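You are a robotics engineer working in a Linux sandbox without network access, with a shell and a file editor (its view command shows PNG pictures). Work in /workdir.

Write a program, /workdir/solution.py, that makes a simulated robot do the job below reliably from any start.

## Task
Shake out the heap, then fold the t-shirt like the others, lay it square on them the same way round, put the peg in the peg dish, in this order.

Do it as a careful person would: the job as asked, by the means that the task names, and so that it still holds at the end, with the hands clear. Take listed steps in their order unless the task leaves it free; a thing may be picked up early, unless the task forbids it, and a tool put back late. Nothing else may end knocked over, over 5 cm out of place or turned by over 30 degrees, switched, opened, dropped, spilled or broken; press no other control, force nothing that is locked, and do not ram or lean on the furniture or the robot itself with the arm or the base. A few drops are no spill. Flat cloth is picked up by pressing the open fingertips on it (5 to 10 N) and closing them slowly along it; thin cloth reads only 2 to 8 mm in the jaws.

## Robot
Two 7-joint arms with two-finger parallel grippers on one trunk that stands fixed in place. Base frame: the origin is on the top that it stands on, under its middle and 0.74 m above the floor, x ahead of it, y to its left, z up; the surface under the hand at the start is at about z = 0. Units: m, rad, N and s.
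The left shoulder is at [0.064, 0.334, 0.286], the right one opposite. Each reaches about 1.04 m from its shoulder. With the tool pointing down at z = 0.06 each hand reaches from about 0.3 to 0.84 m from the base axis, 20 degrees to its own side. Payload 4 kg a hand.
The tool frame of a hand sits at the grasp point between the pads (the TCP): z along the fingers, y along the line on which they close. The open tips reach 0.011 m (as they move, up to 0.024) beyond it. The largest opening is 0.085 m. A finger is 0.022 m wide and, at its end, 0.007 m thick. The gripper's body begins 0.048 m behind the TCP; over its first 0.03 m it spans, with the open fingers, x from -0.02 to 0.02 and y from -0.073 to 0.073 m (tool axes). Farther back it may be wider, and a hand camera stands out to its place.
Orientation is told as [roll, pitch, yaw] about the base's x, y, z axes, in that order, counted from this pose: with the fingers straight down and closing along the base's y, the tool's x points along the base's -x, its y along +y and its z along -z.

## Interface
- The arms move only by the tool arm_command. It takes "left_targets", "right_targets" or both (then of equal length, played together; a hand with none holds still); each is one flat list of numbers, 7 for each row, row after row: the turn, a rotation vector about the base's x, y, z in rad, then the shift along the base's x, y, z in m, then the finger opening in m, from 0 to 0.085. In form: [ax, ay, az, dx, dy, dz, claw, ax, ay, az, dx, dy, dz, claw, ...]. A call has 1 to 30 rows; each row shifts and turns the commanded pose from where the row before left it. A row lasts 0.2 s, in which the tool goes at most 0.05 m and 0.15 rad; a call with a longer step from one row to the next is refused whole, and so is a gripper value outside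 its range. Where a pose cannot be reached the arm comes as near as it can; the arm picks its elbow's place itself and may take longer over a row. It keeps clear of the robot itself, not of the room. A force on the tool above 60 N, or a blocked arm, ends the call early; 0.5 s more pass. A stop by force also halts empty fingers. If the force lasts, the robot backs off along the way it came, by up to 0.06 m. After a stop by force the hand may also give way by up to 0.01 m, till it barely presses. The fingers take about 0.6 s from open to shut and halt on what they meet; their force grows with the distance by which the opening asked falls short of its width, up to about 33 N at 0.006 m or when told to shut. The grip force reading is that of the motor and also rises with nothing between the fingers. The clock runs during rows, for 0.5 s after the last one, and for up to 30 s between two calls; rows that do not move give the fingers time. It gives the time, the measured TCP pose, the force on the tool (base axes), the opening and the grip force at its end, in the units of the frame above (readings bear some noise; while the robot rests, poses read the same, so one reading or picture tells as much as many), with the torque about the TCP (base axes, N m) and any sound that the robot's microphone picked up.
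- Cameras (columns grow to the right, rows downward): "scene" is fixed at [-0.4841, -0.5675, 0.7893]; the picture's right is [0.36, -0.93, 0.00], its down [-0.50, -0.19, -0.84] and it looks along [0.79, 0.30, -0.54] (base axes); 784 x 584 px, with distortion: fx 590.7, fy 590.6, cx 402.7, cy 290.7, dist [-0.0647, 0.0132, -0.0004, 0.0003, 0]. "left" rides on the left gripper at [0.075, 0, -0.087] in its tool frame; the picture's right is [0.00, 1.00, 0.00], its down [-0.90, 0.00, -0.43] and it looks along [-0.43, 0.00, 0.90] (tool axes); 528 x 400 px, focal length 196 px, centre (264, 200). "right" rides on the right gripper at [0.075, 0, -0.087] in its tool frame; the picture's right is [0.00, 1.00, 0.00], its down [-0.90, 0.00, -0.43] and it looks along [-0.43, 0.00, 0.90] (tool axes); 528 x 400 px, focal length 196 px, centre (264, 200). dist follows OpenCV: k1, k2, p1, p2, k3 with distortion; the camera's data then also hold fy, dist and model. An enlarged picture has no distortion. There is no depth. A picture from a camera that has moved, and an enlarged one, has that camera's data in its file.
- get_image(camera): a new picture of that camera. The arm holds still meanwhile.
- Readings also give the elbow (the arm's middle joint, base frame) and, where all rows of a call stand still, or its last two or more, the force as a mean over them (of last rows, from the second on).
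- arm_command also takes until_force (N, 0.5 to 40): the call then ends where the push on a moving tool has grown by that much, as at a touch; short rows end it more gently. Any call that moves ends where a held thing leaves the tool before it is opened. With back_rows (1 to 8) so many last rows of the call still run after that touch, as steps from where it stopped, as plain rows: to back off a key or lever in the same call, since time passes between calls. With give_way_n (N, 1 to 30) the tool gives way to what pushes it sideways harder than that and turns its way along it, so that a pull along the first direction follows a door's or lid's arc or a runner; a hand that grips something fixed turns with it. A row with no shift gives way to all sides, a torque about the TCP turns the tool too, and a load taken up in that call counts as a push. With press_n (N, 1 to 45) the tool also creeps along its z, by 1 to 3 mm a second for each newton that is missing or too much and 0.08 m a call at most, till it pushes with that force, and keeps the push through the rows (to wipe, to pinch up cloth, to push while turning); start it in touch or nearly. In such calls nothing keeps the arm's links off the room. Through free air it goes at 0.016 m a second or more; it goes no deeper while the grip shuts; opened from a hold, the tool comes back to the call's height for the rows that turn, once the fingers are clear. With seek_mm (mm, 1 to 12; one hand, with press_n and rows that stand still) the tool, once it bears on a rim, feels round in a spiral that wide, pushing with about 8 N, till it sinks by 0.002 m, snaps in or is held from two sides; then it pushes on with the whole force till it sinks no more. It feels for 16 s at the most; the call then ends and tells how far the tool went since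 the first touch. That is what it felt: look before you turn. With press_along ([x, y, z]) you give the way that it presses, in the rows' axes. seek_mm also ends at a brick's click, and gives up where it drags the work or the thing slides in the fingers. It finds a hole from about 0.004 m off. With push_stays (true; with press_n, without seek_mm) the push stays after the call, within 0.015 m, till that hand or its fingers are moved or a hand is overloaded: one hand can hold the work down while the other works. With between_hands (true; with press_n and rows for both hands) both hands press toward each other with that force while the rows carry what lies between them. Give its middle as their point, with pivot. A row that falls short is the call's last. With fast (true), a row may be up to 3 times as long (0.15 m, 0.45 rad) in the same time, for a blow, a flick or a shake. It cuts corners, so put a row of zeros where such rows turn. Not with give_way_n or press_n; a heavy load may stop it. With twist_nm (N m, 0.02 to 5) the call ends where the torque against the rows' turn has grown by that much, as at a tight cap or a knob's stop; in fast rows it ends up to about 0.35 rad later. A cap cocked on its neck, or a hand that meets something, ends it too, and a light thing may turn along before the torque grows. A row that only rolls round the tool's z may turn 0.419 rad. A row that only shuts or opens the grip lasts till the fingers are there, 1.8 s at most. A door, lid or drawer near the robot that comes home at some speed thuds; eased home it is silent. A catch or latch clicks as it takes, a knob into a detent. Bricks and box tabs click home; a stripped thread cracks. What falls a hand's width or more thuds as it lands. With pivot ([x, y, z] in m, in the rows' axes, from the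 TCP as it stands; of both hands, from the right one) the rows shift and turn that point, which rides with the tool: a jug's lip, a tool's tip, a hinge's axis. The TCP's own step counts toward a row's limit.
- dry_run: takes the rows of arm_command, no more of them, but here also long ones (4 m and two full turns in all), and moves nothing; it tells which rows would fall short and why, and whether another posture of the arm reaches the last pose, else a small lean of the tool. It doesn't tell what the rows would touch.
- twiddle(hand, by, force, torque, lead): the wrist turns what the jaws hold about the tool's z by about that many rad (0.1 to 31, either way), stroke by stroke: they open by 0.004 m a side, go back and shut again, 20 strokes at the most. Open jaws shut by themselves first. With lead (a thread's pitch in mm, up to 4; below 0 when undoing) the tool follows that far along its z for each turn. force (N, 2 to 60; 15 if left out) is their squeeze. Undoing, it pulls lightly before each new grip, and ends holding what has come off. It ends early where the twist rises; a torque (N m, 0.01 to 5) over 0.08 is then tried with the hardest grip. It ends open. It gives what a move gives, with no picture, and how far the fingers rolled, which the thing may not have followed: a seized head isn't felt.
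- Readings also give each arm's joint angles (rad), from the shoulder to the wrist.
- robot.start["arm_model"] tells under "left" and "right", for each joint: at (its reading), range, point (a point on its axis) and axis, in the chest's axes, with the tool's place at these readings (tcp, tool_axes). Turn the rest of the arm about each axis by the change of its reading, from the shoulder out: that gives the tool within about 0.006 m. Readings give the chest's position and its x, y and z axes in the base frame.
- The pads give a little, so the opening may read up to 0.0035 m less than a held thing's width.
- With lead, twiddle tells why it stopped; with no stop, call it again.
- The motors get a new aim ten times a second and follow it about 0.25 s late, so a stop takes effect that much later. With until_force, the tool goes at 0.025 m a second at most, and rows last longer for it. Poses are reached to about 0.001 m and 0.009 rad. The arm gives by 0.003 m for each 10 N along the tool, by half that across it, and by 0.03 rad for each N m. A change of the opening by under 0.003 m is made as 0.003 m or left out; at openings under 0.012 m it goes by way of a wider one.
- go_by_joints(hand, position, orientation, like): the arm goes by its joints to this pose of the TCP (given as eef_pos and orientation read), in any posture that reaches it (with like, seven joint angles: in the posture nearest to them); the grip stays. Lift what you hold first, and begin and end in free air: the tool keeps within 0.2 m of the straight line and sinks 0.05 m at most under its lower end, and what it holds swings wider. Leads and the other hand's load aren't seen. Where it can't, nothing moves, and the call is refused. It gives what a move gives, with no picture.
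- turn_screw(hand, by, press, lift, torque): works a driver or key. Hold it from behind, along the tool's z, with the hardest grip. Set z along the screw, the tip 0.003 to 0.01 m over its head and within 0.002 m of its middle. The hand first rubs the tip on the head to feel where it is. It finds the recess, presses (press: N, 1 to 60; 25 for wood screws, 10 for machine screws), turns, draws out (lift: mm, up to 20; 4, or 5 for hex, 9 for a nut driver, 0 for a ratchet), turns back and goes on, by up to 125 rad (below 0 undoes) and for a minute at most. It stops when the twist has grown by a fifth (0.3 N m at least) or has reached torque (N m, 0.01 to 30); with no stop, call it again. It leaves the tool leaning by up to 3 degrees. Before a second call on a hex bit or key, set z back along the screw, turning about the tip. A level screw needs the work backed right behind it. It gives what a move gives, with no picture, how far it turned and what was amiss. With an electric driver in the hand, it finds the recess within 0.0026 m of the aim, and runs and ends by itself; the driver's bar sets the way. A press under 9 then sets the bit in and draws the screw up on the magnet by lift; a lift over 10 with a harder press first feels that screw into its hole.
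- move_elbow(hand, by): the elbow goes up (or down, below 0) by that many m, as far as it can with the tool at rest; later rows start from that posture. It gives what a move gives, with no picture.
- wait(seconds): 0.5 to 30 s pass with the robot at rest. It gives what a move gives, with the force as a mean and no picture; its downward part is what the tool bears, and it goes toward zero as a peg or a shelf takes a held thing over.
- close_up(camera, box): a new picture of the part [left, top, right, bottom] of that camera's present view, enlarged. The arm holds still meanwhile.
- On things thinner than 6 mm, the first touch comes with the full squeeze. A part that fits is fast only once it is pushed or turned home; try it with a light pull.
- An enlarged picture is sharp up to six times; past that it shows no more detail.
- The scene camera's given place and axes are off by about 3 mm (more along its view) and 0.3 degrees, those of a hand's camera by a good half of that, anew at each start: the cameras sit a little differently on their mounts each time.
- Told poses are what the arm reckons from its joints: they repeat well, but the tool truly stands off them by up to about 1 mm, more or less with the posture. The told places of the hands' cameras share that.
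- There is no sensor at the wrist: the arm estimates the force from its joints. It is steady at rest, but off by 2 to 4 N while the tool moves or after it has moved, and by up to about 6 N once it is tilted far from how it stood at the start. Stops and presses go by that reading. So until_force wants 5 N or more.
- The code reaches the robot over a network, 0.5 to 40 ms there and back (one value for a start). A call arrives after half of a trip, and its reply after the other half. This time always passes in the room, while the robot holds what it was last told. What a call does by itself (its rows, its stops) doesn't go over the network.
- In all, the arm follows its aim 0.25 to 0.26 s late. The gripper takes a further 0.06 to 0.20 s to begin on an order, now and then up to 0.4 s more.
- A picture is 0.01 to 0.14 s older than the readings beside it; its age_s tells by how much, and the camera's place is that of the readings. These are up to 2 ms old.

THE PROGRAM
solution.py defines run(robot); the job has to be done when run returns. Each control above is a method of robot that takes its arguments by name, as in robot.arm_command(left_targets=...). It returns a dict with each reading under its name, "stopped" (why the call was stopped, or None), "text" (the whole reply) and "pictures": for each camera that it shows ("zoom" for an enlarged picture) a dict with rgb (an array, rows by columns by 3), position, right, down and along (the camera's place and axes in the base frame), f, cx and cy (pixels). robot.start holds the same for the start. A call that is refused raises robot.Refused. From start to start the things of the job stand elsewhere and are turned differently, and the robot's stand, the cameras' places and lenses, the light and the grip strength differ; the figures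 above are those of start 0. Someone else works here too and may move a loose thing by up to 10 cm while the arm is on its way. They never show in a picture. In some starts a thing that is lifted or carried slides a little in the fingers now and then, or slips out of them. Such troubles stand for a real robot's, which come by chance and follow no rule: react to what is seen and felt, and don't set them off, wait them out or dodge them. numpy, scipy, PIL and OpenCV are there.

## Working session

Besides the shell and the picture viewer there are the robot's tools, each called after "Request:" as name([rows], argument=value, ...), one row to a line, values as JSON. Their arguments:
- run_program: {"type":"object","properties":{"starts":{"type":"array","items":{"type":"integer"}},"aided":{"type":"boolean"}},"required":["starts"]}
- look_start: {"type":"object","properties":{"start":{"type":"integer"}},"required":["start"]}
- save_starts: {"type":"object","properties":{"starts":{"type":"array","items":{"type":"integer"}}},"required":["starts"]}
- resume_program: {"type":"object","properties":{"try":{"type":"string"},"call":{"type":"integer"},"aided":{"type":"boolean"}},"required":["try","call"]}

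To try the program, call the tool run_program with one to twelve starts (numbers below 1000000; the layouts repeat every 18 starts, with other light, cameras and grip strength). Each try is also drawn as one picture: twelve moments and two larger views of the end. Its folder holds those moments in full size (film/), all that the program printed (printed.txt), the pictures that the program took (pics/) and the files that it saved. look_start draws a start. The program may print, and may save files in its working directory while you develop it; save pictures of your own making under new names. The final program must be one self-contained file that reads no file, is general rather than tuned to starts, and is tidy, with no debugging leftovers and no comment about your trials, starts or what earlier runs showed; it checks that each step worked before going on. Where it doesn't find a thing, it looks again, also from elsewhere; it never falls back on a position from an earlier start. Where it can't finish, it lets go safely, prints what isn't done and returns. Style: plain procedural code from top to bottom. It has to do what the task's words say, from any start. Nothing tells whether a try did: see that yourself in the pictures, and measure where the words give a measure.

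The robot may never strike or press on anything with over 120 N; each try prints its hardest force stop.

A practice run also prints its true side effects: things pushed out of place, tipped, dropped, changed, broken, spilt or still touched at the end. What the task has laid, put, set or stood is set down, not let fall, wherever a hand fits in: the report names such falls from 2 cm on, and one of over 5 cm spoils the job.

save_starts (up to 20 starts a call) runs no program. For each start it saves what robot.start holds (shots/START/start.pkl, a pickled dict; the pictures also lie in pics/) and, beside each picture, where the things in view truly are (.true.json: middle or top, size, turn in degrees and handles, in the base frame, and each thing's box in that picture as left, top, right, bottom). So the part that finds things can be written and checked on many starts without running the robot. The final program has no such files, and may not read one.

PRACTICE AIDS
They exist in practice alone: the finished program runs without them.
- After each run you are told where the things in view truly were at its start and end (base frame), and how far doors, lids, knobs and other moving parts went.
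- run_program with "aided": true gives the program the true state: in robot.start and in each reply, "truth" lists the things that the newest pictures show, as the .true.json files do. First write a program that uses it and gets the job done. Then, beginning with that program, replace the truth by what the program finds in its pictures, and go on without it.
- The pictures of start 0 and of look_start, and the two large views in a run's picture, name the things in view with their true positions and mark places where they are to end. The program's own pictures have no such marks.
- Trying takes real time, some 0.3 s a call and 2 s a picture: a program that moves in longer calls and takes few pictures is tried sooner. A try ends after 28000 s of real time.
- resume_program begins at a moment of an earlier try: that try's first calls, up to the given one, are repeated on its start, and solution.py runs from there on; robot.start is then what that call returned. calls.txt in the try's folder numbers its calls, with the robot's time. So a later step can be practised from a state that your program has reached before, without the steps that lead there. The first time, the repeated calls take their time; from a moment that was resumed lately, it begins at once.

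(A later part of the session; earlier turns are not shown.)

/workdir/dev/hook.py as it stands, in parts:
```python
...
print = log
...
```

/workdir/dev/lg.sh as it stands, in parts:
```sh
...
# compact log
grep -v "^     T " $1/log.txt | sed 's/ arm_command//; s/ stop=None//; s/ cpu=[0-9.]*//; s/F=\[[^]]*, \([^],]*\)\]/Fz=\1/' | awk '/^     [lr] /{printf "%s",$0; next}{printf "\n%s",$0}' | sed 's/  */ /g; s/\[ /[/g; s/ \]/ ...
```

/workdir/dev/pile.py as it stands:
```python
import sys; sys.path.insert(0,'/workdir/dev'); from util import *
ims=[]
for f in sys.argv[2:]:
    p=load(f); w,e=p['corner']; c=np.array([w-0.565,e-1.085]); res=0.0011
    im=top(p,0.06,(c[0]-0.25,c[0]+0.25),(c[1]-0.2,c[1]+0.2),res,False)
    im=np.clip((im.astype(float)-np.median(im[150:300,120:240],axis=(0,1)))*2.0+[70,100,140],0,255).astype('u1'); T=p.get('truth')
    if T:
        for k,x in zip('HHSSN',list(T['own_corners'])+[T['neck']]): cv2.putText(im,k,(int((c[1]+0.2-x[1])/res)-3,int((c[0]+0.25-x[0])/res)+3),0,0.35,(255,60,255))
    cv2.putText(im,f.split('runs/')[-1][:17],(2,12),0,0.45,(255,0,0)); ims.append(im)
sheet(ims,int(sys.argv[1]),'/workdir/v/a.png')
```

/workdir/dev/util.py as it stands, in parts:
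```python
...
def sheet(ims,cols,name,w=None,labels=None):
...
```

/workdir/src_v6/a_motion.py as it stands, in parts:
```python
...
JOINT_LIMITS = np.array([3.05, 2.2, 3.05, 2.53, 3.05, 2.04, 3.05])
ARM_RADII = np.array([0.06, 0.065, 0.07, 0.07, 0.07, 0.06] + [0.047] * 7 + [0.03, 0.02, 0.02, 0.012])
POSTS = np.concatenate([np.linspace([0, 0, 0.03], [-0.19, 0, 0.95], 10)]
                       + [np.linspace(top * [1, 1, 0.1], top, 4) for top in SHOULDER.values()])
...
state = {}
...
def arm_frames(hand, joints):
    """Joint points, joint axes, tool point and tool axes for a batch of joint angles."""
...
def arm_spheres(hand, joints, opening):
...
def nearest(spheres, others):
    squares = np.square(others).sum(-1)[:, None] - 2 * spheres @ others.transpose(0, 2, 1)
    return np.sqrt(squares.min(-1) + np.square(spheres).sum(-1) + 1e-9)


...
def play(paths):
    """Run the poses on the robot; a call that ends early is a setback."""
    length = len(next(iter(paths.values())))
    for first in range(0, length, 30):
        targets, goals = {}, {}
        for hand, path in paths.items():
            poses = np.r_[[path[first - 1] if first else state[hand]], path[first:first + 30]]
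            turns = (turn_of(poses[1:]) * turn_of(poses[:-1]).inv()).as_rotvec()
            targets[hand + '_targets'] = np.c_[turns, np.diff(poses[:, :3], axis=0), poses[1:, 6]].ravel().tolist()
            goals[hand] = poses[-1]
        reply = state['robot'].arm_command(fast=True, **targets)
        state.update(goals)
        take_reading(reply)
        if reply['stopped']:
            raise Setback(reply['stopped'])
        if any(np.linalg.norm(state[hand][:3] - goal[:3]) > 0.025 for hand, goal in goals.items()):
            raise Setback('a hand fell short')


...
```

View /workdir/v/a.png

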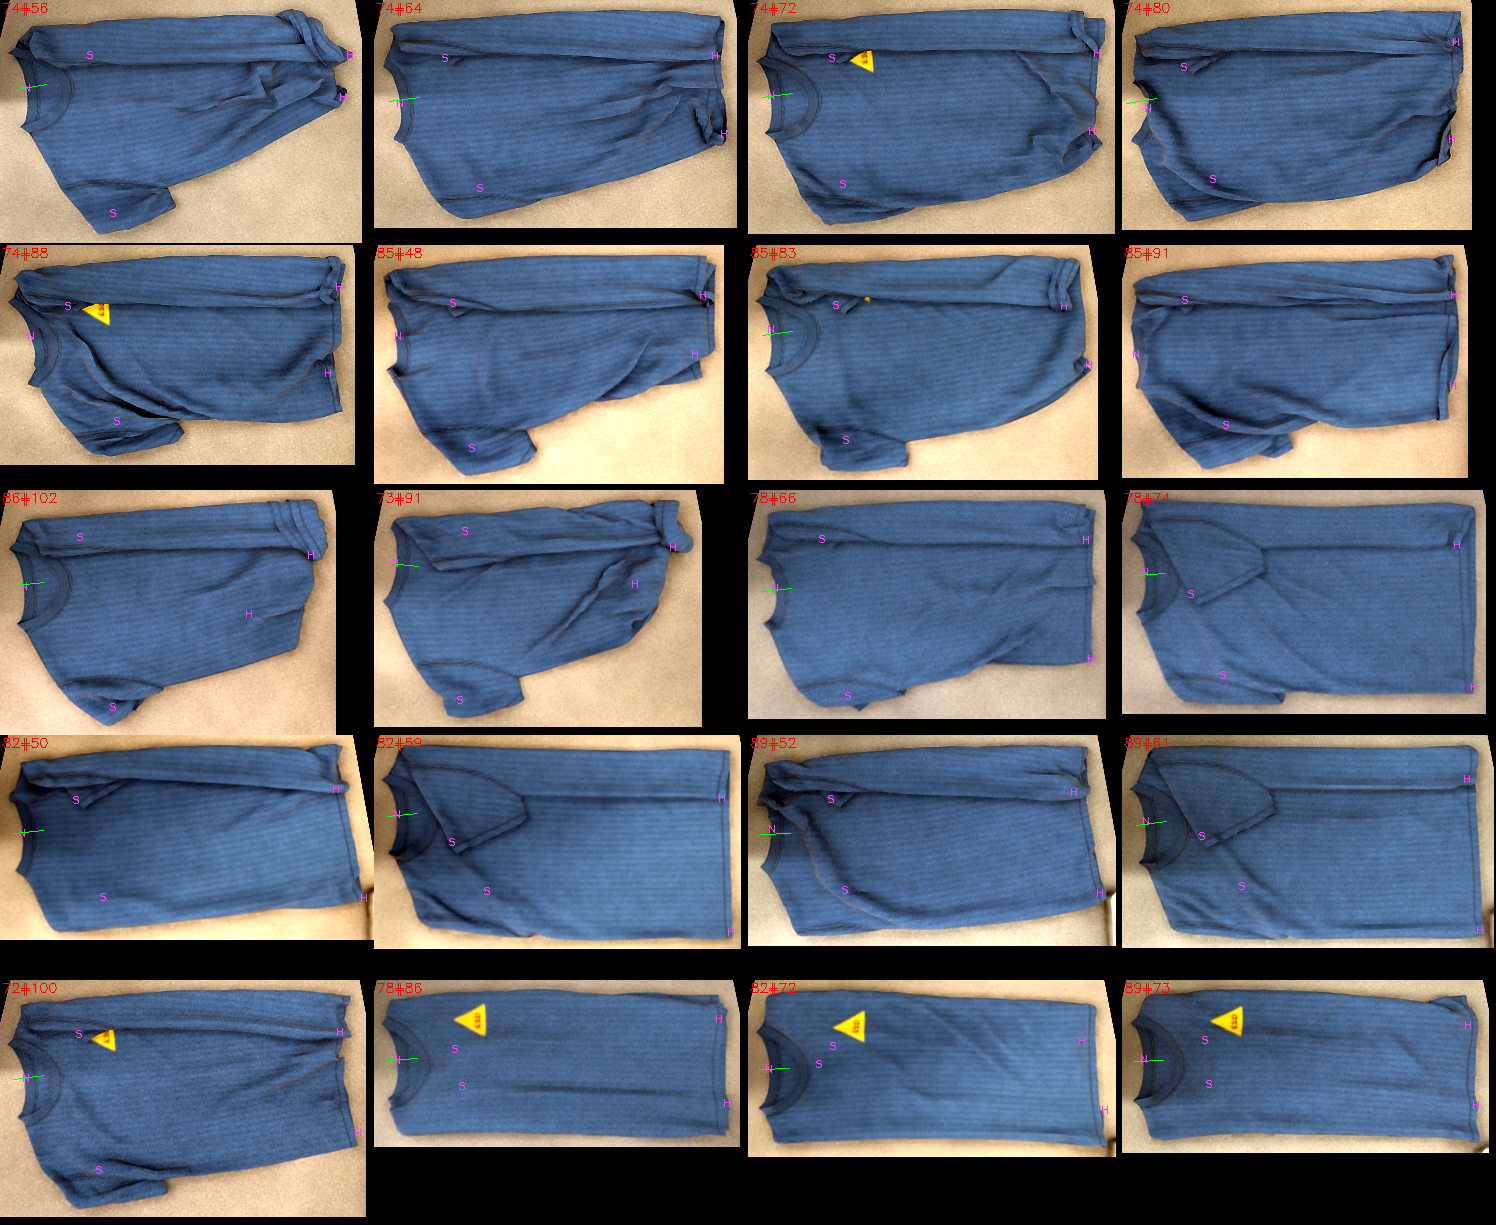

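```bash
cd /workdir; f(){ grep -v "T {" runs/029_start$1/log.txt | grep -m1 -B$3 -A$4 "$2" | sed 's/keep_at>stack_shirt>//; s/arm_command //; s/cpu=[0-9.]*//' | cut -c1-200; echo; }; f 73 "SETBACK stopped" 9 0; f 88 "SETBACK stopped" 7 0; f 81 "SETBACK stopped" 7 0; f 89 "SETBACK a hand" 17 12; grep -h -E "SEE placed|SEE drag|PILE|SEE logo" runs/029_start{78,82,89}/log.txt | sed 's/array//g' | cut -c1-170; grep -n -A22 "^def advance" src_v5/f_job.py | tail -12
```

```text
     r [ 0.327 -0.348  0.677] o=[0.58 0.37] F=[-5.6, 10.9, -0.6] w=0.0052 f=31.7 q=[-0.05 -0.27  0.48  1.08 -0.57  1.86 -1.01]
#86 [5679s t=249.5 ] advance>lay_open>lay_out rows=19 stop=None 
     l [0.527 0.256 0.034] o=[0.03 0.47] F=[1.7, -14.4, 0.7] w=0.0032 f=31.5 q=[ 0.39  0.87 -0.09  1.63  0.65  0.96  0.66] 
     r [ 0.529 -0.33   0.032] o=[-0.13  0.17] F=[1.2, 13.9, 0.6] w=0.0049 f=32.1 q=[ 0.02  0.82  0.21  1.62 -0.4   0.9  -1.15]
#87 [5717s t=250.5 ] advance>lay_open>lay_out>let_go rows=6 stop=stopped in row 3 (left hand): the force on the tool passed its limit at 60 N (the readings are from after the stop); the commanded pose
     l [0.525 0.26  0.035] o=[0.02 0.48] F=[0.1, 1.0, -1.3] w=0.0403 f=2.9 q=[ 0.39  0.87 -0.09  1.64  0.65  0.97  0.66] 
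     r [ 0.528 -0.332  0.03 ] o=[-0.12  0.17] F=[-1.1, 1.0, 2.4] w=0.0497 f=0.1 q=[ 0.02  0.82  0.21  1.63 -0.4   0.89 -1.15]
     !! stops so far 1, the hardest at 60 N
     !! stopped in row 3 (left hand) the force on the tool passed its limit at 60 N (the readings are from after the stop); the commanded pose is now the measured one
SETBACK stopped in row 3 (left hand): the force on the tool passed its limit at 60 N (the readings are from after the stop); the commanded pose is now the measured one

SEE logo False shape (array([0.352, 0.174]), array([ 0.553, -0.833])) 0.4913111087503378 0.1356319419224718
SEE corner [ 0.628 -0.278] shoulder [0.323 0.084] hem None neck 0.061287165
#94 [5922s t=265.9 ] advance>lay_open>pinch_pair>pinch rows=10 stop=stopped in row 10 (right hand): the force on the tool passed its limit at 60 N (the readings are from after the stop); the commanded
     l [0.291 0.016 0.029] o=[-0.5   0.15] F=[1.1, -0.1, 2.2] w=0.0609 f=0.1 q=[ 1.05  0.96  0.51  1.58 -0.61  1.31  0.61] 
     r [ 0.61  -0.415  0.026] o=[ 0.46 -0.48] F=[-0.1, -1.9, 1.5] w=0.0603 f=0.1 q=[ 0.69  1.03  0.81  2.    0.23 -0.09 -1.49]
     !! stops so far 1, the hardest at 60 N
     !! stopped in row 10 (right hand) the force on the tool passed its limit at 60 N (the readings are from after the stop); the commanded pose is now the measured one
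SETBACK stopped in row 10 (right hand): the force on the tool passed its limit at 60 N (the readings are from after the stop); the commanded pose is now the measured one

#57 [3217s t=163.9 ] advance>lay_open>pinch_pair>pinch rows=6 stop=None 
     l [ 0.235 -0.125  0.031] o=[-0.1  0.1] F=[2.7, 0.7, 3.0] w=0.008 f=6.9 q=[ 1.46  0.88  0.49  1.56 -0.51  0.97  0.03] 
     r [ 0.57  -0.467  0.029] o=[ 0.3 -0.3] F=[-1.1, -0.1, -2.5] w=0.0036 f=36.0 q=[ 0.16  0.78  0.4   1.96  0.    0.1  -0.73]
#58 [3355s t=167.0 ] advance>lay_open>lay_out rows=20 stop=stopped in row 10 (left hand): the held thing left the tool; the commanded pose is now the measured one 
     l [0.239 0.125 0.593] o=[-0.09 -0.54] F=[-0.2, 0.7, 0.2] w=0.0 f=28.9 q=[ 1.08 -0.23  0.58  1.24 -0.44  1.86  0.5 ] 
     r [ 0.296 -0.471  0.594] o=[0.46 0.15] F=[-1.6, -0.9, -2.7] w=0.0036 f=35.8 q=[-0.23 -0.21  0.58  1.19 -0.36  1.88 -0.92]
     !! stopped in row 10 (left hand) the held thing left the tool; the commanded pose is now the measured one
SETBACK stopped in row 10 (left hand): the held thing left the tool; the commanded pose is now the measured one

     r [ 0.505 -0.177  0.034] o=[-0.02 -0.15] F=[-8.0, -0.4, 13.5] w=0.0088 f=23.7 q=[ 0.    0.92 -0.69  1.67  0.82  0.98  0.5 ]
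#88 [4664s t=218.2 ] lift_folded rows=10 stop=None 
     l [ 0.347 -0.286  0.37 ] o=[ 0.39 -0.29] F=[2.4, -8.0, -0.5] w=0.0095 f=22.1 q=[1.46 0.61 0.43 0.96 0.   1.16 1.36] 
     r [ 0.477 -0.46   0.373] o=[ 0.14 -0.06] F=[-4.9, 7.6, -2.0] w=0.0076 f=20.5 q=[-0.89  0.26 -0.8   1.44  0.24  1.37  0.7 ]
#90 [4778s t=221.1 ] lay_on_pile rows=10 stop=None 
     l [ 0.108 -0.529  0.36 ] o=[-0.68 -0.71] F=[-2.7, -10.7, -2.8] w=0.0088 f=20.5 q=[ 1.06  1.17 -0.5   0.59 -0.99  0.99  2.04] 
     r [ 0.119 -0.742  0.377] o=[-0.01 -0.47] F=[-0.4, 5.2, 0.4] w=0.0068 f=18.8 q=[-1.6  -0.08 -0.23  1.83  0.11  0.92  1.44]
#92 [4911s t=223.4 ] lay_on_pile rows=8 stop=None 
     l [ 0.148 -0.523  0.144] o=[-0.68 -0.69] F=[-2.8, -7.4, -0.9] w=0.0085 f=19.2 q=[ 1.03  1.48 -0.5   0.52 -0.97  1.02  2.52] 
     r [ 0.162 -0.74   0.159] o=[ 0.01 -0.3 ] F=[-0.6, 5.0, 0.5] w=0.0068 f=18.1 q=[-1.54  0.32 -0.33  2.1   0.41  0.48  1.03]
#94 [5004s t=224.6 ] lay_on_pile rows=3 stop=None 
     l [ 0.136 -0.527  0.081] o=[-0.29 -0.61] F=[-0.9, -5.6, 2.3] w=0.0085 f=19.3 q=[ 1.31  1.23 -0.05  0.72 -0.66  0.7   2.13] 
     r [ 0.158 -0.744  0.087] o=[-0.02 -0.12] F=[0.6, 5.6, 5.7] w=0.0068 f=18.9 q=[-1.53  0.55 -0.3   1.99  0.4   0.55  1.06]
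#96 [5131s t=227.1 ] lay_on_pile>sweep_off rows=6 stop=None 
     l [ 0.129 -0.485  0.1  ] o=[-0.32 -0.54] F=[-1.0, -1.6, -0.5] w=0.0304 f=0.0 q=[ 1.31  1.13 -0.01  0.84 -0.67  0.78  2.11] 
     r [ 0.162 -0.786  0.137] o=[-0.05 -0.14] F=[-0.1, 0.9, -1.0] w=0.0301 f=0.1 q=[-1.53  0.52 -0.33  1.82  0.37  0.74  1.12]
     !! left hand out of reach, approached as far as the arm can row 6 (row 6: the arm would meet the other arm; short by 0.029 m and 0.035 rad)
SETBACK a hand fell short
#97 [5135s t=229.4 ] keep_at>put_down>let_go rows=6 stop=None 
     l [ 0.13  -0.485  0.102] o=[-0.31 -0.54] F=[-1.7, -1.6, -1.1] w=0.0504 f=0.1 q=[ 1.31  1.13 -0.    0.84 -0.67  0.78  2.1 ] 
     r [ 0.163 -0.782  0.164] o=[-0.05 -0.14] F=[0.8, -1.4, -0.8] w=0.05 f=0.0 q=[-1.54  0.47 -0.35  1.79  0.34  0.81  1.14]
     !! left hand out of reach, approached as far as the arm can row 5 (row 5: the arm would meet the other arm; short by 0.025 m and 0.0 rad)
SETBACK a hand fell short
#98 [5137s t=231.0 ] keep_at>put_down>let_go rows=6 stop=None 
     l [ 0.129 -0.484  0.105] o=[-0.31 -0.54] F=[-1.5, -1.6, -1.6] w=0.0504 f=0.1 q=[ 1.31  1.12 -0.    0.84 -0.67  0.78  2.1 ] 
     r [ 0.164 -0.779  0.192] o=[-0.05 -0.14] F=[-0.7, -0.1, -1.2] w=0.05 f=0.0 q=[-1.57  0.43 -0.39  1.76  0.32  0.89  1.16]
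     !! left hand out of reach, approached as far as the arm can row 5 (row 5: the arm would meet the other arm; short by 0.025 m and 0.0 rad)
SETBACK a hand fell short
#99 [5142s t=234.1 ] keep_at>put_down>let_go rows=6 stop=None 
     l [ 0.132 -0.48   0.111] o=[-0.32 -0.54] F=[-2.6, -2.9, -0.5] w=0.0504 f=0.0 q=[ 1.31  1.11 -0.01  0.86 -0.67  0.78  2.1 ] 

SEE logo [0.148 0.151] shape (([0.381, 0.241]), ([ 0.488, -0.873])) 0.49123671667724106 0.15024804794706081
SEE logo False shape (([0.37, 0.31]), ([ 0.119, -0.993])) 0.6607696418548863 0.07291270389049326
SEE logo False shape (([0.424, 0.319]), ([ 0.019, -1.   ])) 0.6751410544766967 0.06535746812405782
SEE logo [0.18  0.081] shape (([0.446, 0.309]), ([-0.014, -1.   ])) 0.6767921958078995 0.009344226475426404
SEE logo [0.181 0.076] shape (([0.448, 0.011]), ([-0.014, -1.   ])) 0.3652383527278329 0.02525610917594917
PILE (([ 0.338, -0.581]), ([-1.   ,  0.029])) 0.3550550878117324
SEE logo [0.181 0.076] shape (([0.449, 0.01 ]), ([-0.017, -1.   ])) 0.3651541004893594 0.024421238412682067
SEE placed [-0.01   0.013] extent [-0.003 -0.002 -0.162  0.153]
SEE logo [0.167 0.166] shape (([0.317, 0.191]), ([ 0.454, -0.891])) 0.5859211602759389 0.12171335442168735
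SEE logo False shape (([0.348, 0.225]), ([ 0.072, -0.997])) 0.6713928244651448 0.037624088485527896
SEE logo False shape (([0.402, 0.235]), ([-0.023, -1.   ])) 0.6796652385293577 0.05319569476288605
SEE logo [0.192 0.075] shape (([0.415, 0.219]), ([-0.028, -1.   ])) 0.6733405385873223 0.014577074574981058
SEE logo [0.19  0.077] shape (([ 0.39 , -0.101]), ([ 0.039, -0.999])) 0.352664066654892 0.02031636523317315
PILE (([ 0.239, -0.65 ]), ([-0.999, -0.043])) 0.3550740829518789
SEE logo [0.189 0.077] shape (([ 0.39 , -0.101]), ([ 0.038, -0.999])) 0.3529343046010689 0.020696705294418444
SEE placed [-0.042  0.009] extent [-0.039 -0.007 -0.171  0.17 ]
SEE drag [0.297 0.009] [ 0.042 -0.009]
SEE logo [0.169 0.154] shape (([0.331, 0.173]), ([ 0.435, -0.901])) 0.5794634216785516 0.13402977175175507
SEE logo False shape (([0.345, 0.221]), ([ 0.067, -0.998])) 0.6605275206072511 0.042327217759707325
SEE logo False shape (([0.396, 0.233]), ([-0.005, -1.   ])) 0.6794239936592941 0.053382449554210815
SEE logo [0.197 0.08 ] shape (([0.41 , 0.218]), ([-0.024, -1.   ])) 0.6818648716747628 0.014018409939735216
SEE logo [0.201 0.084] shape (([ 0.398, -0.093]), ([-0.006, -1.   ])) 0.36100177111191983 0.015901228042141002
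PILE (([ 0.225, -0.633]), ([-0.991, -0.134])) 0.35747452221791476
SEE logo [0.201 0.084] shape (([ 0.398, -0.093]), ([-0.005, -1.   ])) 0.3609038687214232 0.01577670130573311
30-            log('SEE band', [edges_at(axis, border, a * length) for a in (0.12, 0.3, 0.5, 0.7, 0.88)], on_shirt(axis, collar[0]))
31-        if logo is not None and flaw < FLAW and abs(length - FOLDED_LENGTH) < FLAW:
32-            return axis, length, on_shirt(axis, logo)
33-        if logo is not None and flaw < FLAW and abs(length - SHIRT_LENGTH) < FLAW:
34-            return fold_in_half(axis, length, border)
35-        corner = find_hem_corner(border, collar)
36-        if corner is not None:
37-            unfolded = on_shirt(collar, border)[:, 1].min() < -0.2
38-            shoulder = along_shoulder(border, collar, -1, 0.093 if unfolded else 0.04)
39-            hem = square_hem(border, collar, corner) if unfolded else None
40-            log('SEE corner', on_shirt(collar, border[corner]), 'shoulder', shoulder, 'hem', hem, 'neck', neckline_depth(picture, collar, -1))
41-            if hem is None:
```

```bash
cd /workdir; python dev/pile.py 3 runs/029_start78/p*square_on_pile_rightz.pkl runs/029_start82/p*square_on_pile_rightz.pkl runs/029_start78/p003*; cp v/a.png v/b.png; python dev/big.py 0.001 3 029 78#93 82#79 89#80; python - <<'E'
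from PIL import Image
a,b=Image.open('/workdir/v/a.png'),Image.open('/workdir/v/b.png')
c=Image.new('RGB',(max(a.width,b.width),a.height+b.height)); c.paste(a,(0,0)); c.paste(b,(0,a.height)); c.save('/workdir/v/a.png'); print(c.size)
E
```

```text
78#93 L=0.365 flaw=0.025 off=-0.012 -160/126 -161/163 -156/156 -151/151 -150/145 top 0.036
82#79 L=0.352 flaw=0.020 off=-0.012 -158/149 -160/158 -156/160 -151/152 -152/147 top 0.038
89#80 L=0.361 flaw=0.016 off=0.004 -156/142 -156/154 -149/151 -147/147 -145/145 top 0.036
(1248, 821)
```

View /workdir/v/a.png

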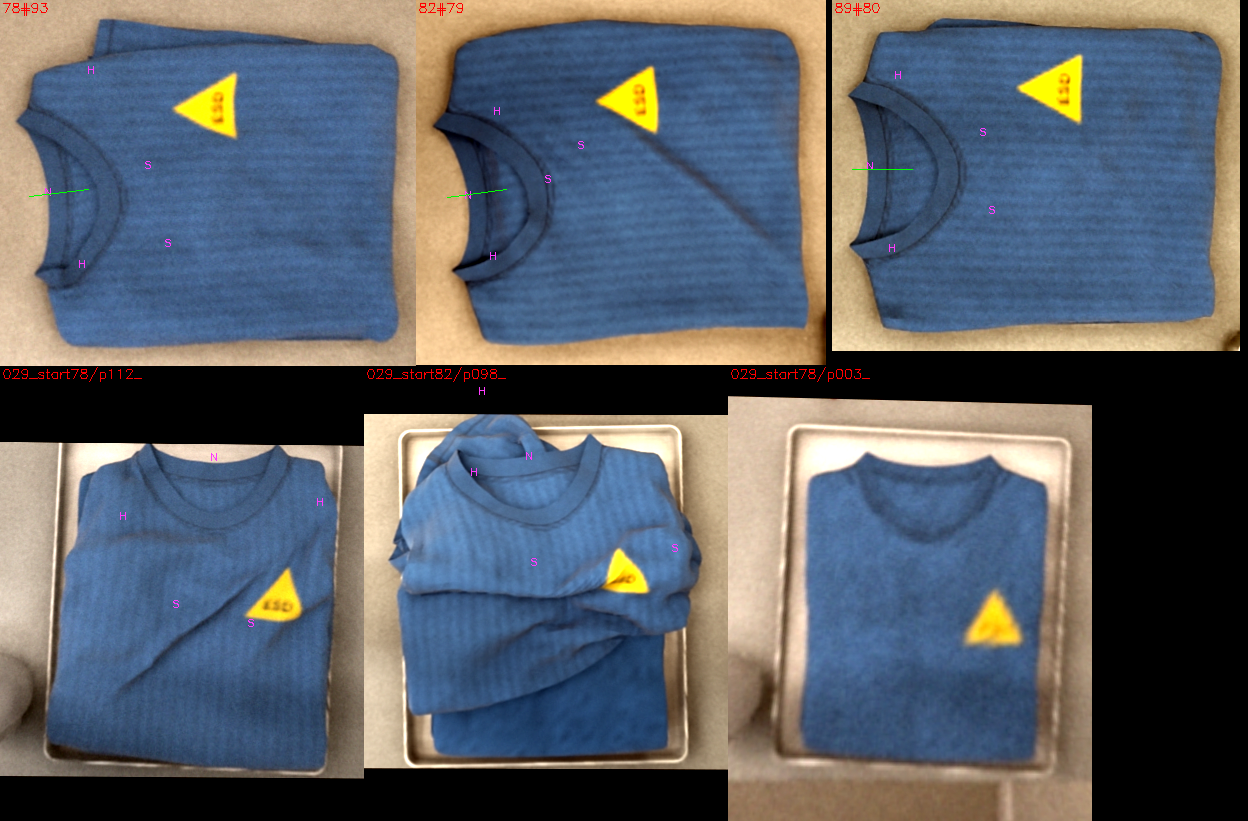

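```bash
cd /workdir; python - <<'P'
import sys; sys.path.insert(0,'/workdir/dev'); from util import *
fs=[f for s in (78,82,89) for f in sorted(glob.glob(f'/workdir/runs/029_start{s}/q*l*_*d.jpg')+glob.glob(f'/workdir/runs/029_start{s}/q*pile.jpg'))]
ims=[np.array(Image.open(f))[130:584,330:784] for f in fs]
sheet(ims,5,'/workdir/v/a.png',330,[f[-28:-4] for f in fs])
P
for s in 78 82; do grep -v "T {" runs/029_start$s/log.txt | grep -A2 -E "lift_folded|lay_on_pile" | grep -v "^--" | sed 's/keep_at>stack_shirt>//; s/arm_command //; s/cpu=[0-9.]*//; s/ q=.*//' | cut -c1-120; done
```

```text
#99 [6278s t=264.1 ] lift_folded>pinch rows=12 stop=None 
     l [ 0.338 -0.073  0.028] o=[ 0.06 -0.13] F=[-0.6, 2.0, 8.8] w=0.0559 f=3.2
     r [ 0.558 -0.077  0.027] o=[-0.01 -0.1 ] F=[0.7, -1.0, 11.0] w=0.0551 f=2.5
#100 [6414s t=267.4 ] lift_folded>pinch rows=8 stop=None 
     l [ 0.342 -0.074  0.033] o=[ 0.08 -0.13] F=[5.0, -1.2, 6.8] w=0.0084 f=31.6
     r [ 0.552 -0.075  0.033] o=[-0.02 -0.11] F=[-10.0, 0.7, 11.4] w=0.0059 f=17.2
#101 [6494s t=269.8 ] lift_folded rows=9 stop=None 
     l [ 0.35  -0.184  0.37 ] o=[ 0.39 -0.25] F=[7.5, -6.6, -2.3] w=0.0073 f=28.3
     r [ 0.479 -0.357  0.374] o=[ 0.1  -0.08] F=[-3.3, 9.2, -0.2] w=0.0051 f=31.8
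#103 [6571s t=272.8 ] lay_on_pile rows=10 stop=None 
     l [ 0.16  -0.457  0.363] o=[-0.68 -0.66] F=[-2.3, -8.5, -2.3] w=0.0067 f=27.7
     r [ 0.141 -0.667  0.375] o=[-0.01 -0.56] F=[-0.5, 10.6, 1.7] w=0.0049 f=31.5
#105 [6637s t=275.3 ] lay_on_pile rows=8 stop=None 
     l [ 0.205 -0.459  0.148] o=[-0.73 -0.58] F=[-4.0, -7.5, -0.5] w=0.0067 f=27.2
     r [ 0.182 -0.673  0.159] o=[ 0.06 -0.29] F=[0.5, 8.3, 3.1] w=0.0049 f=31.8
#107 [6664s t=276.8 ] lay_on_pile rows=4 stop=None 
     l [ 0.265 -0.464  0.083] o=[-0.19 -0.46] F=[-2.1, -5.6, 0.6] w=0.0067 f=26.8
     r [ 0.253 -0.68   0.086] o=[ 0.08 -0.09] F=[-1.6, 7.7, 3.5] w=0.0049 f=31.8
#109 [6702s t=279.4 ] lay_on_pile>sweep_off rows=6 stop=None 
     l [ 0.267 -0.42   0.132] o=[-0.19 -0.42] F=[-1.0, 0.7, -1.0] w=0.0297 f=0.1
     r [ 0.252 -0.724  0.136] o=[ 0.05 -0.12] F=[1.0, 1.0, 1.8] w=0.0297 f=0.1
#85 [4418s t=209.5 ] lift_folded>pinch rows=12 stop=None 
     l [ 0.284 -0.19   0.029] o=[ 0.05 -0.2 ] F=[-1.5, 1.1, 11.3] w=0.0555 f=1.9
     r [ 0.505 -0.181  0.029] o=[-0.   -0.13] F=[-1.9, -0.3, 13.6] w=0.0561 f=3.8
#86 [4624s t=213.2 ] lift_folded>pinch rows=8 stop=None 
     l [ 0.29  -0.191  0.035] o=[ 0.06 -0.2 ] F=[5.1, -0.8, 9.6] w=0.0072 f=28.7
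     r [ 0.502 -0.181  0.034] o=[-0.   -0.13] F=[-5.6, -0.4, 14.2] w=0.0087 f=20.6
#87 [4759s t=215.8 ] lift_folded rows=10 stop=None 
     l [ 0.348 -0.293  0.368] o=[ 0.39 -0.29] F=[3.7, -6.9, -1.3] w=0.006 f=23.4
     r [ 0.476 -0.468  0.373] o=[ 0.14 -0.06] F=[-3.5, 6.0, -2.9] w=0.0072 f=15.7
#89 [4871s t=218.7 ] lay_on_pile rows=10 stop=None 
     l [ 0.105 -0.535  0.356] o=[-0.72 -0.7 ] F=[-3.3, -4.9, -4.0] w=0.0057 f=22.5
     r [ 0.095 -0.748  0.376] o=[-0.04 -0.54] F=[1.0, 8.6, -2.3] w=0.0072 f=14.6
#91 [4990s t=221.2 ] lay_on_pile rows=8 stop=None 
     l [ 0.143 -0.532  0.138] o=[-0.66 -0.75] F=[-2.8, -4.3, -2.1] w=0.0051 f=21.7
     r [ 0.141 -0.751  0.158] o=[ 0.   -0.34] F=[0.6, 6.9, -1.1] w=0.0072 f=13.9
#93 [5063s t=222.6 ] lay_on_pile rows=3 stop=None 
     l [ 0.158 -0.534  0.079] o=[-0.41 -0.67] F=[-2.3, -3.7, 2.5] w=0.0051 f=21.8
     r [ 0.159 -0.754  0.085] o=[-0.01 -0.14] F=[-0.1, 6.1, 0.3] w=0.0069 f=13.5
#95 [5168s t=225.1 ] lay_on_pile>sweep_off rows=6 stop=None 
     l [ 0.156 -0.492  0.126] o=[-0.4  -0.66] F=[-1.7, -0.4, -1.7] w=0.0303 f=0.1
     r [ 0.159 -0.796  0.136] o=[-0.04 -0.17] F=[0.5, 1.1, -2.2] w=0.03 f=0.1
```

View /workdir/v/a.png

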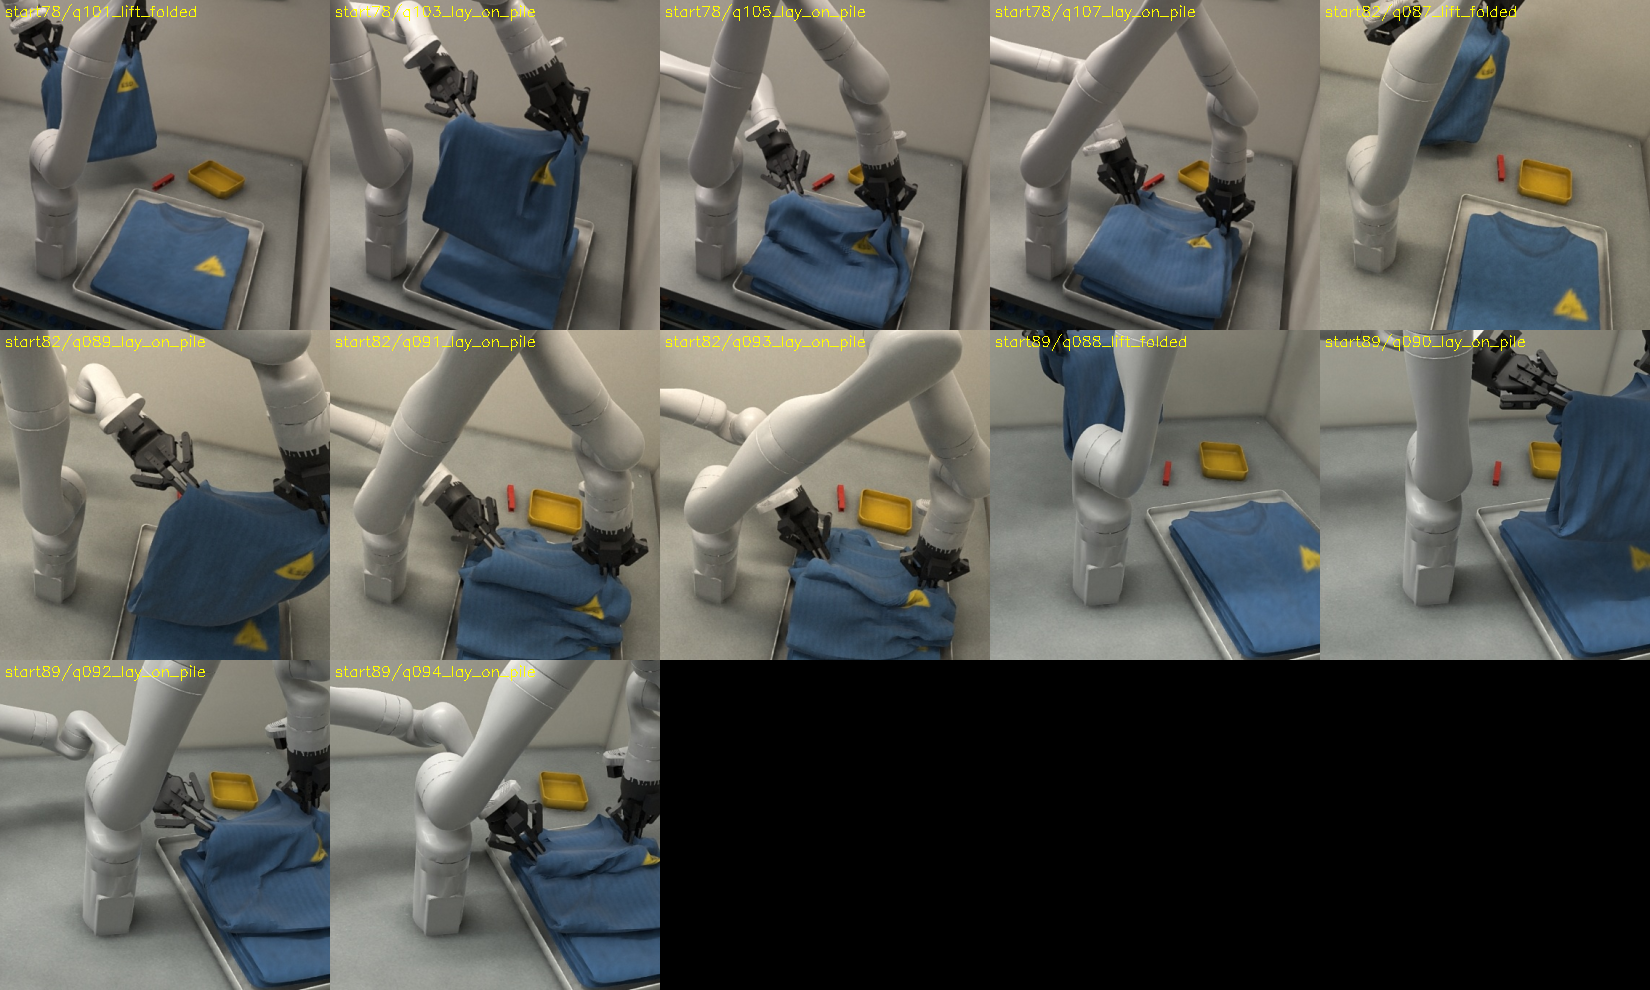

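```bash
cd /workdir; cat dev/mock.py | head -80; cat > dev/k1.py <<'E'
exec(open('/workdir/dev/ev.py').read())
state['corner']=np.array([0.64,0.43])
def sph(h,q): return arm_spheres(h,np.array([q]),np.array([0.0]))[0]
def gap(ql,qr):
    g=np.linalg.norm(sph('left',ql)[:,None]-sph('right',qr)[None],axis=-1)-ARM_RADII-ARM_RADII[:,None]
    p=np.linalg.norm(sph('left',ql)[:,None]-POSTS[None],axis=-1)-ARM_RADII[:,None]
    return g.min().round(3),np.unravel_index(g.argmin(),g.shape),p[4:].min().round(3),np.unravel_index(p[4:].argmin(),p[4:].shape)
print(gap([1.31,1.13,-0.01,0.84,-0.67,0.78,2.11],[-1.53,0.52,-0.33,1.82,0.37,0.74,1.12]))
print(gap([1.06,1.17,-0.5,0.59,-0.99,0.99,2.04],[-1.6,-0.08,-0.23,1.83,0.11,0.92,1.44]))
print(gap([1.03,1.48,-0.5,0.52,-0.97,1.02,2.52],[-1.54,0.32,-0.33,2.1,0.41,0.48,1.03]))
print(gap([1.51,0.42,0.64,1.84,-0.36,1.13,0.19],[-0.02,0.96,-0.64,1.95,1.7,1.63,-2.49]))
def solve(x,y,z,seed):
    def res(v):
        out=[]; S={}
        for h,q,yy in (('left',v[:7],y+0.104),('right',v[7:],y-0.104)):
            pts,ax,tcp,tool=arm_frames(h,q[None]); S[h]=sph(h,q)
            out+= [100*(tcp[0]-[x,yy,z]), [2*tool[0][0,1]], 4*np.maximum(np.abs(q)-JOINT_LIMITS+0.2,0), [4*max(0.45-q[3],0), 0.3*(tool[0][2,2]+1), max(0.4-q[5],0)]]
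            out+= [30*np.maximum(0.08-(nearest(S[h][None],POSTS[None])[0]-ARM_RADII)[4:],0)]
        out+=[30*np.maximum(0.05-(np.linalg.norm(S['left'][:,None]-S['right'][None],axis=-1)-ARM_RADII-ARM_RADII[:,None]).min(1),0),0.05*(v-seed)]
        return np.concatenate(out)
    r=least_squares(res,seed); v=r.x
    print((x,y,z),'cost %.3f'%r.cost,gap(v[:7],v[7:])[::2],v[:7].round(2),v[7:].round(2),'tipL',arm_frames('left',v[None,:7])[3][0][:,2].round(2),'elbR',arm_frames('right',v[None,7:])[0][0,3].round(2)); return v
for y in (-0.65,-0.575):
    v=np.array([1.06,1.17,-0.5,0.59,-0.99,0.99,2.04,-2.4,0.6,-1.0,1.83,0.6,0.92,1.44])
    for x,z in ((0.155,0.085),(0.1,0.15),(0.04,0.22),(0.0,0.28),(-0.04,0.34),(-0.08,0.38)): v=solve(x,y,z,v)
E
python dev/k1.py 2>&1 | sed 's/np.int64//g; s/np.float64//g'
```

```text
import sys; sys.path.insert(0,'/workdir/dev')
import kin, numpy as np, pickle, time
from scipy.spatial.transform import Rotation as Rot
class Mock:
    Refused=RuntimeError
    def __init__(s,n,G):
        s.start=pickle.load(open(f'/workdir/shots/{n}/start.pkl','rb')); s.G=G; s.t=0
        s.q={h:np.array(s.start[h+'_joint angles']) for h in ('left','right')}; s.g={h:0.085 for h in s.q}; s.worst=9
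    def reply(s):
        r=dict(t=s.t,stopped=None,text='')
        for h in s.q:
            t,R,_,_=kin.fk(h,s.q[h]); r[h+'_eef_pos']=t; r[h+'_orientation']=Rot.from_matrix(R@kin.R0).as_euler('xyz'); r[h+'_joint angles']=s.q[h].copy()
            r[h+'_grip_width']=max(s.g[h],0.003); r[h+'_wrist_force']=[0,0,0]; r[h+'_finger_force']=0
        return r
    def arm_command(s,left_targets=None,right_targets=None,fast=False,**kw):
        rows={h:np.reshape(v,(-1,7)) for h,v in (('left',left_targets),('right',right_targets)) if v}
        P={h:list(kin.fk(h,s.q[h])[:2]) for h in rows}; info={h:dict(err=0,room=9,j6=9,lim=9) for h in rows}; arm=9; t0=s.t
        for h in rows:
            assert len(rows[h])<=30
            assert np.linalg.norm(rows[h][:,:3],axis=1).max()<=(0.45 if fast else 0.15) and np.linalg.norm(rows[h][:,3:6],axis=1).max()<=(0.15 if fast else 0.05),rows[h]
        for i in range(len(next(iter(rows.values())))):
            dt=0.2
            for h in rows:
                r=rows[h][i]; q0=s.q[h]; s.g[h]=r[6]
                for k in range(3):
                    P[h]=[P[h][0]+r[3:6]/3,Rot.from_rotvec(r[:3]/3).as_matrix()@P[h][1]]; s.q[h],e=kin.ik(h,*P[h],s.q[h],20)
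                    I=info[h]; I['err']=max(I['err'],e); I['j6']=min(I['j6'],s.q[h][5]); I['lim']=min(I['lim'],(s.G['JOINT_LIMITS']-abs(s.q[h])).min())
                    I['room']=min(I['room'],s.G['room_clearance'](s.G['arm_spheres'](h,s.q[h][None],np.array([r[6]])))[0,:-1].min())
                dt=max(dt,abs(s.q[h]-q0).max()/1.2)
            a,b=kin.chain('left',s.q['left']),kin.chain('right',s.q['right'])
            arm=min(arm,min(kin.segd(a[i],a[i+1],b[j],b[j+1]) for i in range(5) for j in range(5)))
            s.t+=dt
        s.t+=0.5
        r=s.reply()
        bad=arm<0.125 or any(I['err']>0.003 or I['room']<0.012 or I['j6']<0.1 for I in info.values())
        r[('BAD ' if bad else 'ok ')+f'dt={s.t-t0:.1f} arm={arm:.3f}']={h:{k:round(float(v),3) for k,v in I.items()} for h,I in info.items()}
        return r
    def go_by_joints(s,hand,position,orientation,like):
        T=Rot.from_euler('xyz',orientation).as_matrix()@kin.R0; q,e=kin.ik(hand,np.array(position),T,like); d=abs(q-s.q[hand]).max(); s.t+=d/1.0+0.5; s.q[hand]=q
        r=s.reply(); r[f'ok swing {d:.2f} e={e:.3f}']=''; return r
    def get_image(s,camera): return dict(s.reply(),pictures={camera:{}})
    def close_up(s,camera,box): return dict(s.reply(),pictures={'zoom':{}})
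((0.077), ((10), (0)), (0.076), ((9), (16)))
((0.068), ((13), (0)), (0.152), ((8), (17)))
((0.13), ((13), (0)), (0.12), ((9), (16)))
((0.116), ((13), (9)), (0.194), ((0), (5)))
(0.155, -0.65, 0.085) cost 0.003 ((0.069), (0.084)) [ 1.42  1.3   0.14  0.45 -0.41  0.85  1.93] [-2.12  0.81 -0.89  1.85  0.44  0.77  1.07] tipL [-0.09 -0.55 -0.83] elbR [-0.1  -0.59  0.58]
(0.1, -0.65, 0.15) cost 0.002 ((0.05), (0.084)) [ 1.44  1.22  0.08  0.45 -0.45  0.92  1.94] [-2.41  0.74 -1.16  1.87  0.52  0.89  1.09] tipL [-0.2  -0.57 -0.8 ] elbR [-0.15 -0.52  0.6 ]
(0.04, -0.65, 0.22) cost 0.005 ((0.05), (0.089)) [ 1.4   1.17 -0.08  0.45 -0.57  0.97  2.09] [-2.85  0.58 -1.46  2.04  0.57  0.7   1.19] tipL [-0.42 -0.59 -0.69] elbR [-0.16 -0.4   0.64]
(0.0, -0.65, 0.28) cost 0.030 ((0.049), (0.083)) [ 1.23  1.3  -0.5   0.45 -0.87  1.02  2.85] [-2.81 -0.05 -1.18  2.18  0.3   0.39  1.31] tipL [-0.76 -0.6  -0.25] elbR [ 0.08 -0.32  0.71]
(-0.04, -0.65, 0.34) cost 0.028 ((0.05), (0.08)) [ 1.58  1.01  0.06  0.45 -0.49  0.95  1.86] [-0.13 -0.92  1.09  1.99  0.85  0.93  1.16] tipL [-0.33 -0.67 -0.66] elbR [-0.27 -0.29  0.54]
(-0.08, -0.65, 0.38) cost 0.009 ((0.05), (0.08)) [ 1.6   0.97 -0.2   0.45 -0.13  0.88  1.69] [-0.09 -0.98  1.01  1.8   0.85  1.18  1.22] tipL [-0.31 -0.71 -0.63] elbR [-0.29 -0.3   0.52]
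(0.155, -0.575, 0.085) cost 0.003 ((0.126), (0.079)) [ 1.22  1.32 -0.11  0.45 -0.53  1.16  2.18] [-2.14  0.74 -0.91  2.01  0.39  0.76  1.03] tipL [-0.45 -0.4  -0.8 ] elbR [-0.09 -0.57  0.6 ]
(0.1, -0.575, 0.15) cost 0.076 ((0.098), (0.072)) [ 1.09  1.41 -0.41  0.43 -0.78  1.28  2.48] [-2.23  0.5  -0.96  2.02  0.4   0.88  1.06] tipL [-0.79 -0.46 -0.41] elbR [-0.06 -0.49  0.66]
(0.04, -0.575, 0.22) cost 0.171 ((0.049), (0.065)) [ 1.28  1.2  -0.2   0.42 -0.63  1.3   1.94] [-2.85  1.8  -2.43  2.14  1.08  1.58  0.78] tipL [-0.63 -0.38 -0.67] elbR [-0.33 -0.45  0.19]
(0.0, -0.575, 0.28) cost 0.028 ((0.046), (0.079)) [ 1.46  1.03 -0.05  0.45 -0.45  1.26  1.83] [-2.86  2.01 -2.79  2.18  1.13  1.63  1.11] tipL [-0.41 -0.42 -0.81] elbR [-0.31 -0.43  0.11]
(-0.04, -0.575, 0.34) cost 0.013 ((0.05), (0.081)) [ 1.61  0.93  0.07  0.45 -0.34  1.23  1.66] [-2.85  1.77 -2.84  1.97  1.05  1.75  0.99] tipL [-0.26 -0.5  -0.83] elbR [-0.34 -0.45  0.2 ]
(-0.08, -0.575, 0.38) cost 0.013 ((0.067), (0.08)) [ 1.65  0.89 -0.09  0.45 -0.12  1.18  1.55] [-2.86  1.68 -2.85  1.75  0.99  1.85  1.06] tipL [-0.25 -0.56 -0.79] elbR [-0.34 -0.45  0.24]
```

```bash
cd /workdir; ls runs/029_start89/p*tray*; cat dev/pile.py; python dev/pile.py 3 runs/029_start89/p1*view_tray_right.pkl runs/029_start82/p*view_tray_right.pkl; sed -n '80,97p' runs/029_start89/calls.txt | cut -c1-150
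```

```text
runs/029_start89/p003_view_tray_right.pkl
runs/029_start89/p082_view_tray_right.pkl
runs/029_start89/p110_view_tray_right.pkl
import sys; sys.path.insert(0,'/workdir/dev'); from util import *
ims=[]
for f in sys.argv[2:]:
    p=load(f); w,e=p['corner']; c=np.array([w-0.565,e-1.085]); res=0.0011
    im=top(p,0.06,(c[0]-0.25,c[0]+0.25),(c[1]-0.2,c[1]+0.2),res,False)
    im=np.clip((im.astype(float)-np.median(im[150:300,120:240],axis=(0,1)))*2.0+[70,100,140],0,255).astype('u1'); T=p.get('truth')
    if T:
        for k,x in zip('HHSSN',list(T['own_corners'])+[T['neck']]): cv2.putText(im,k,(int((c[1]+0.2-x[1])/res)-3,int((c[0]+0.25-x[0])/res)+3),0,0.35,(255,60,255))
    cv2.putText(im,f.split('runs/')[-1][:17],(2,12),0,0.45,(255,0,0)); ims.append(im)
sheet(ims,int(sys.argv[1]),'/workdir/v/a.png')
80 201.9 s close_up
81 205.1 s arm_command
82 205.1 s get_image
83 208.3 s arm_command
84 208.3 s get_image
85 208.3 s close_up
86 211.4 s arm_command
87 215.6 s arm_command
88 218.2 s arm_command
89 218.2 s get_image
90 221.1 s arm_command
91 221.1 s get_image
92 223.4 s arm_command
93 223.4 s get_image
94 224.6 s arm_command
95 224.6 s get_image
96 227.1 s arm_command
97 229.4 s arm_command
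```

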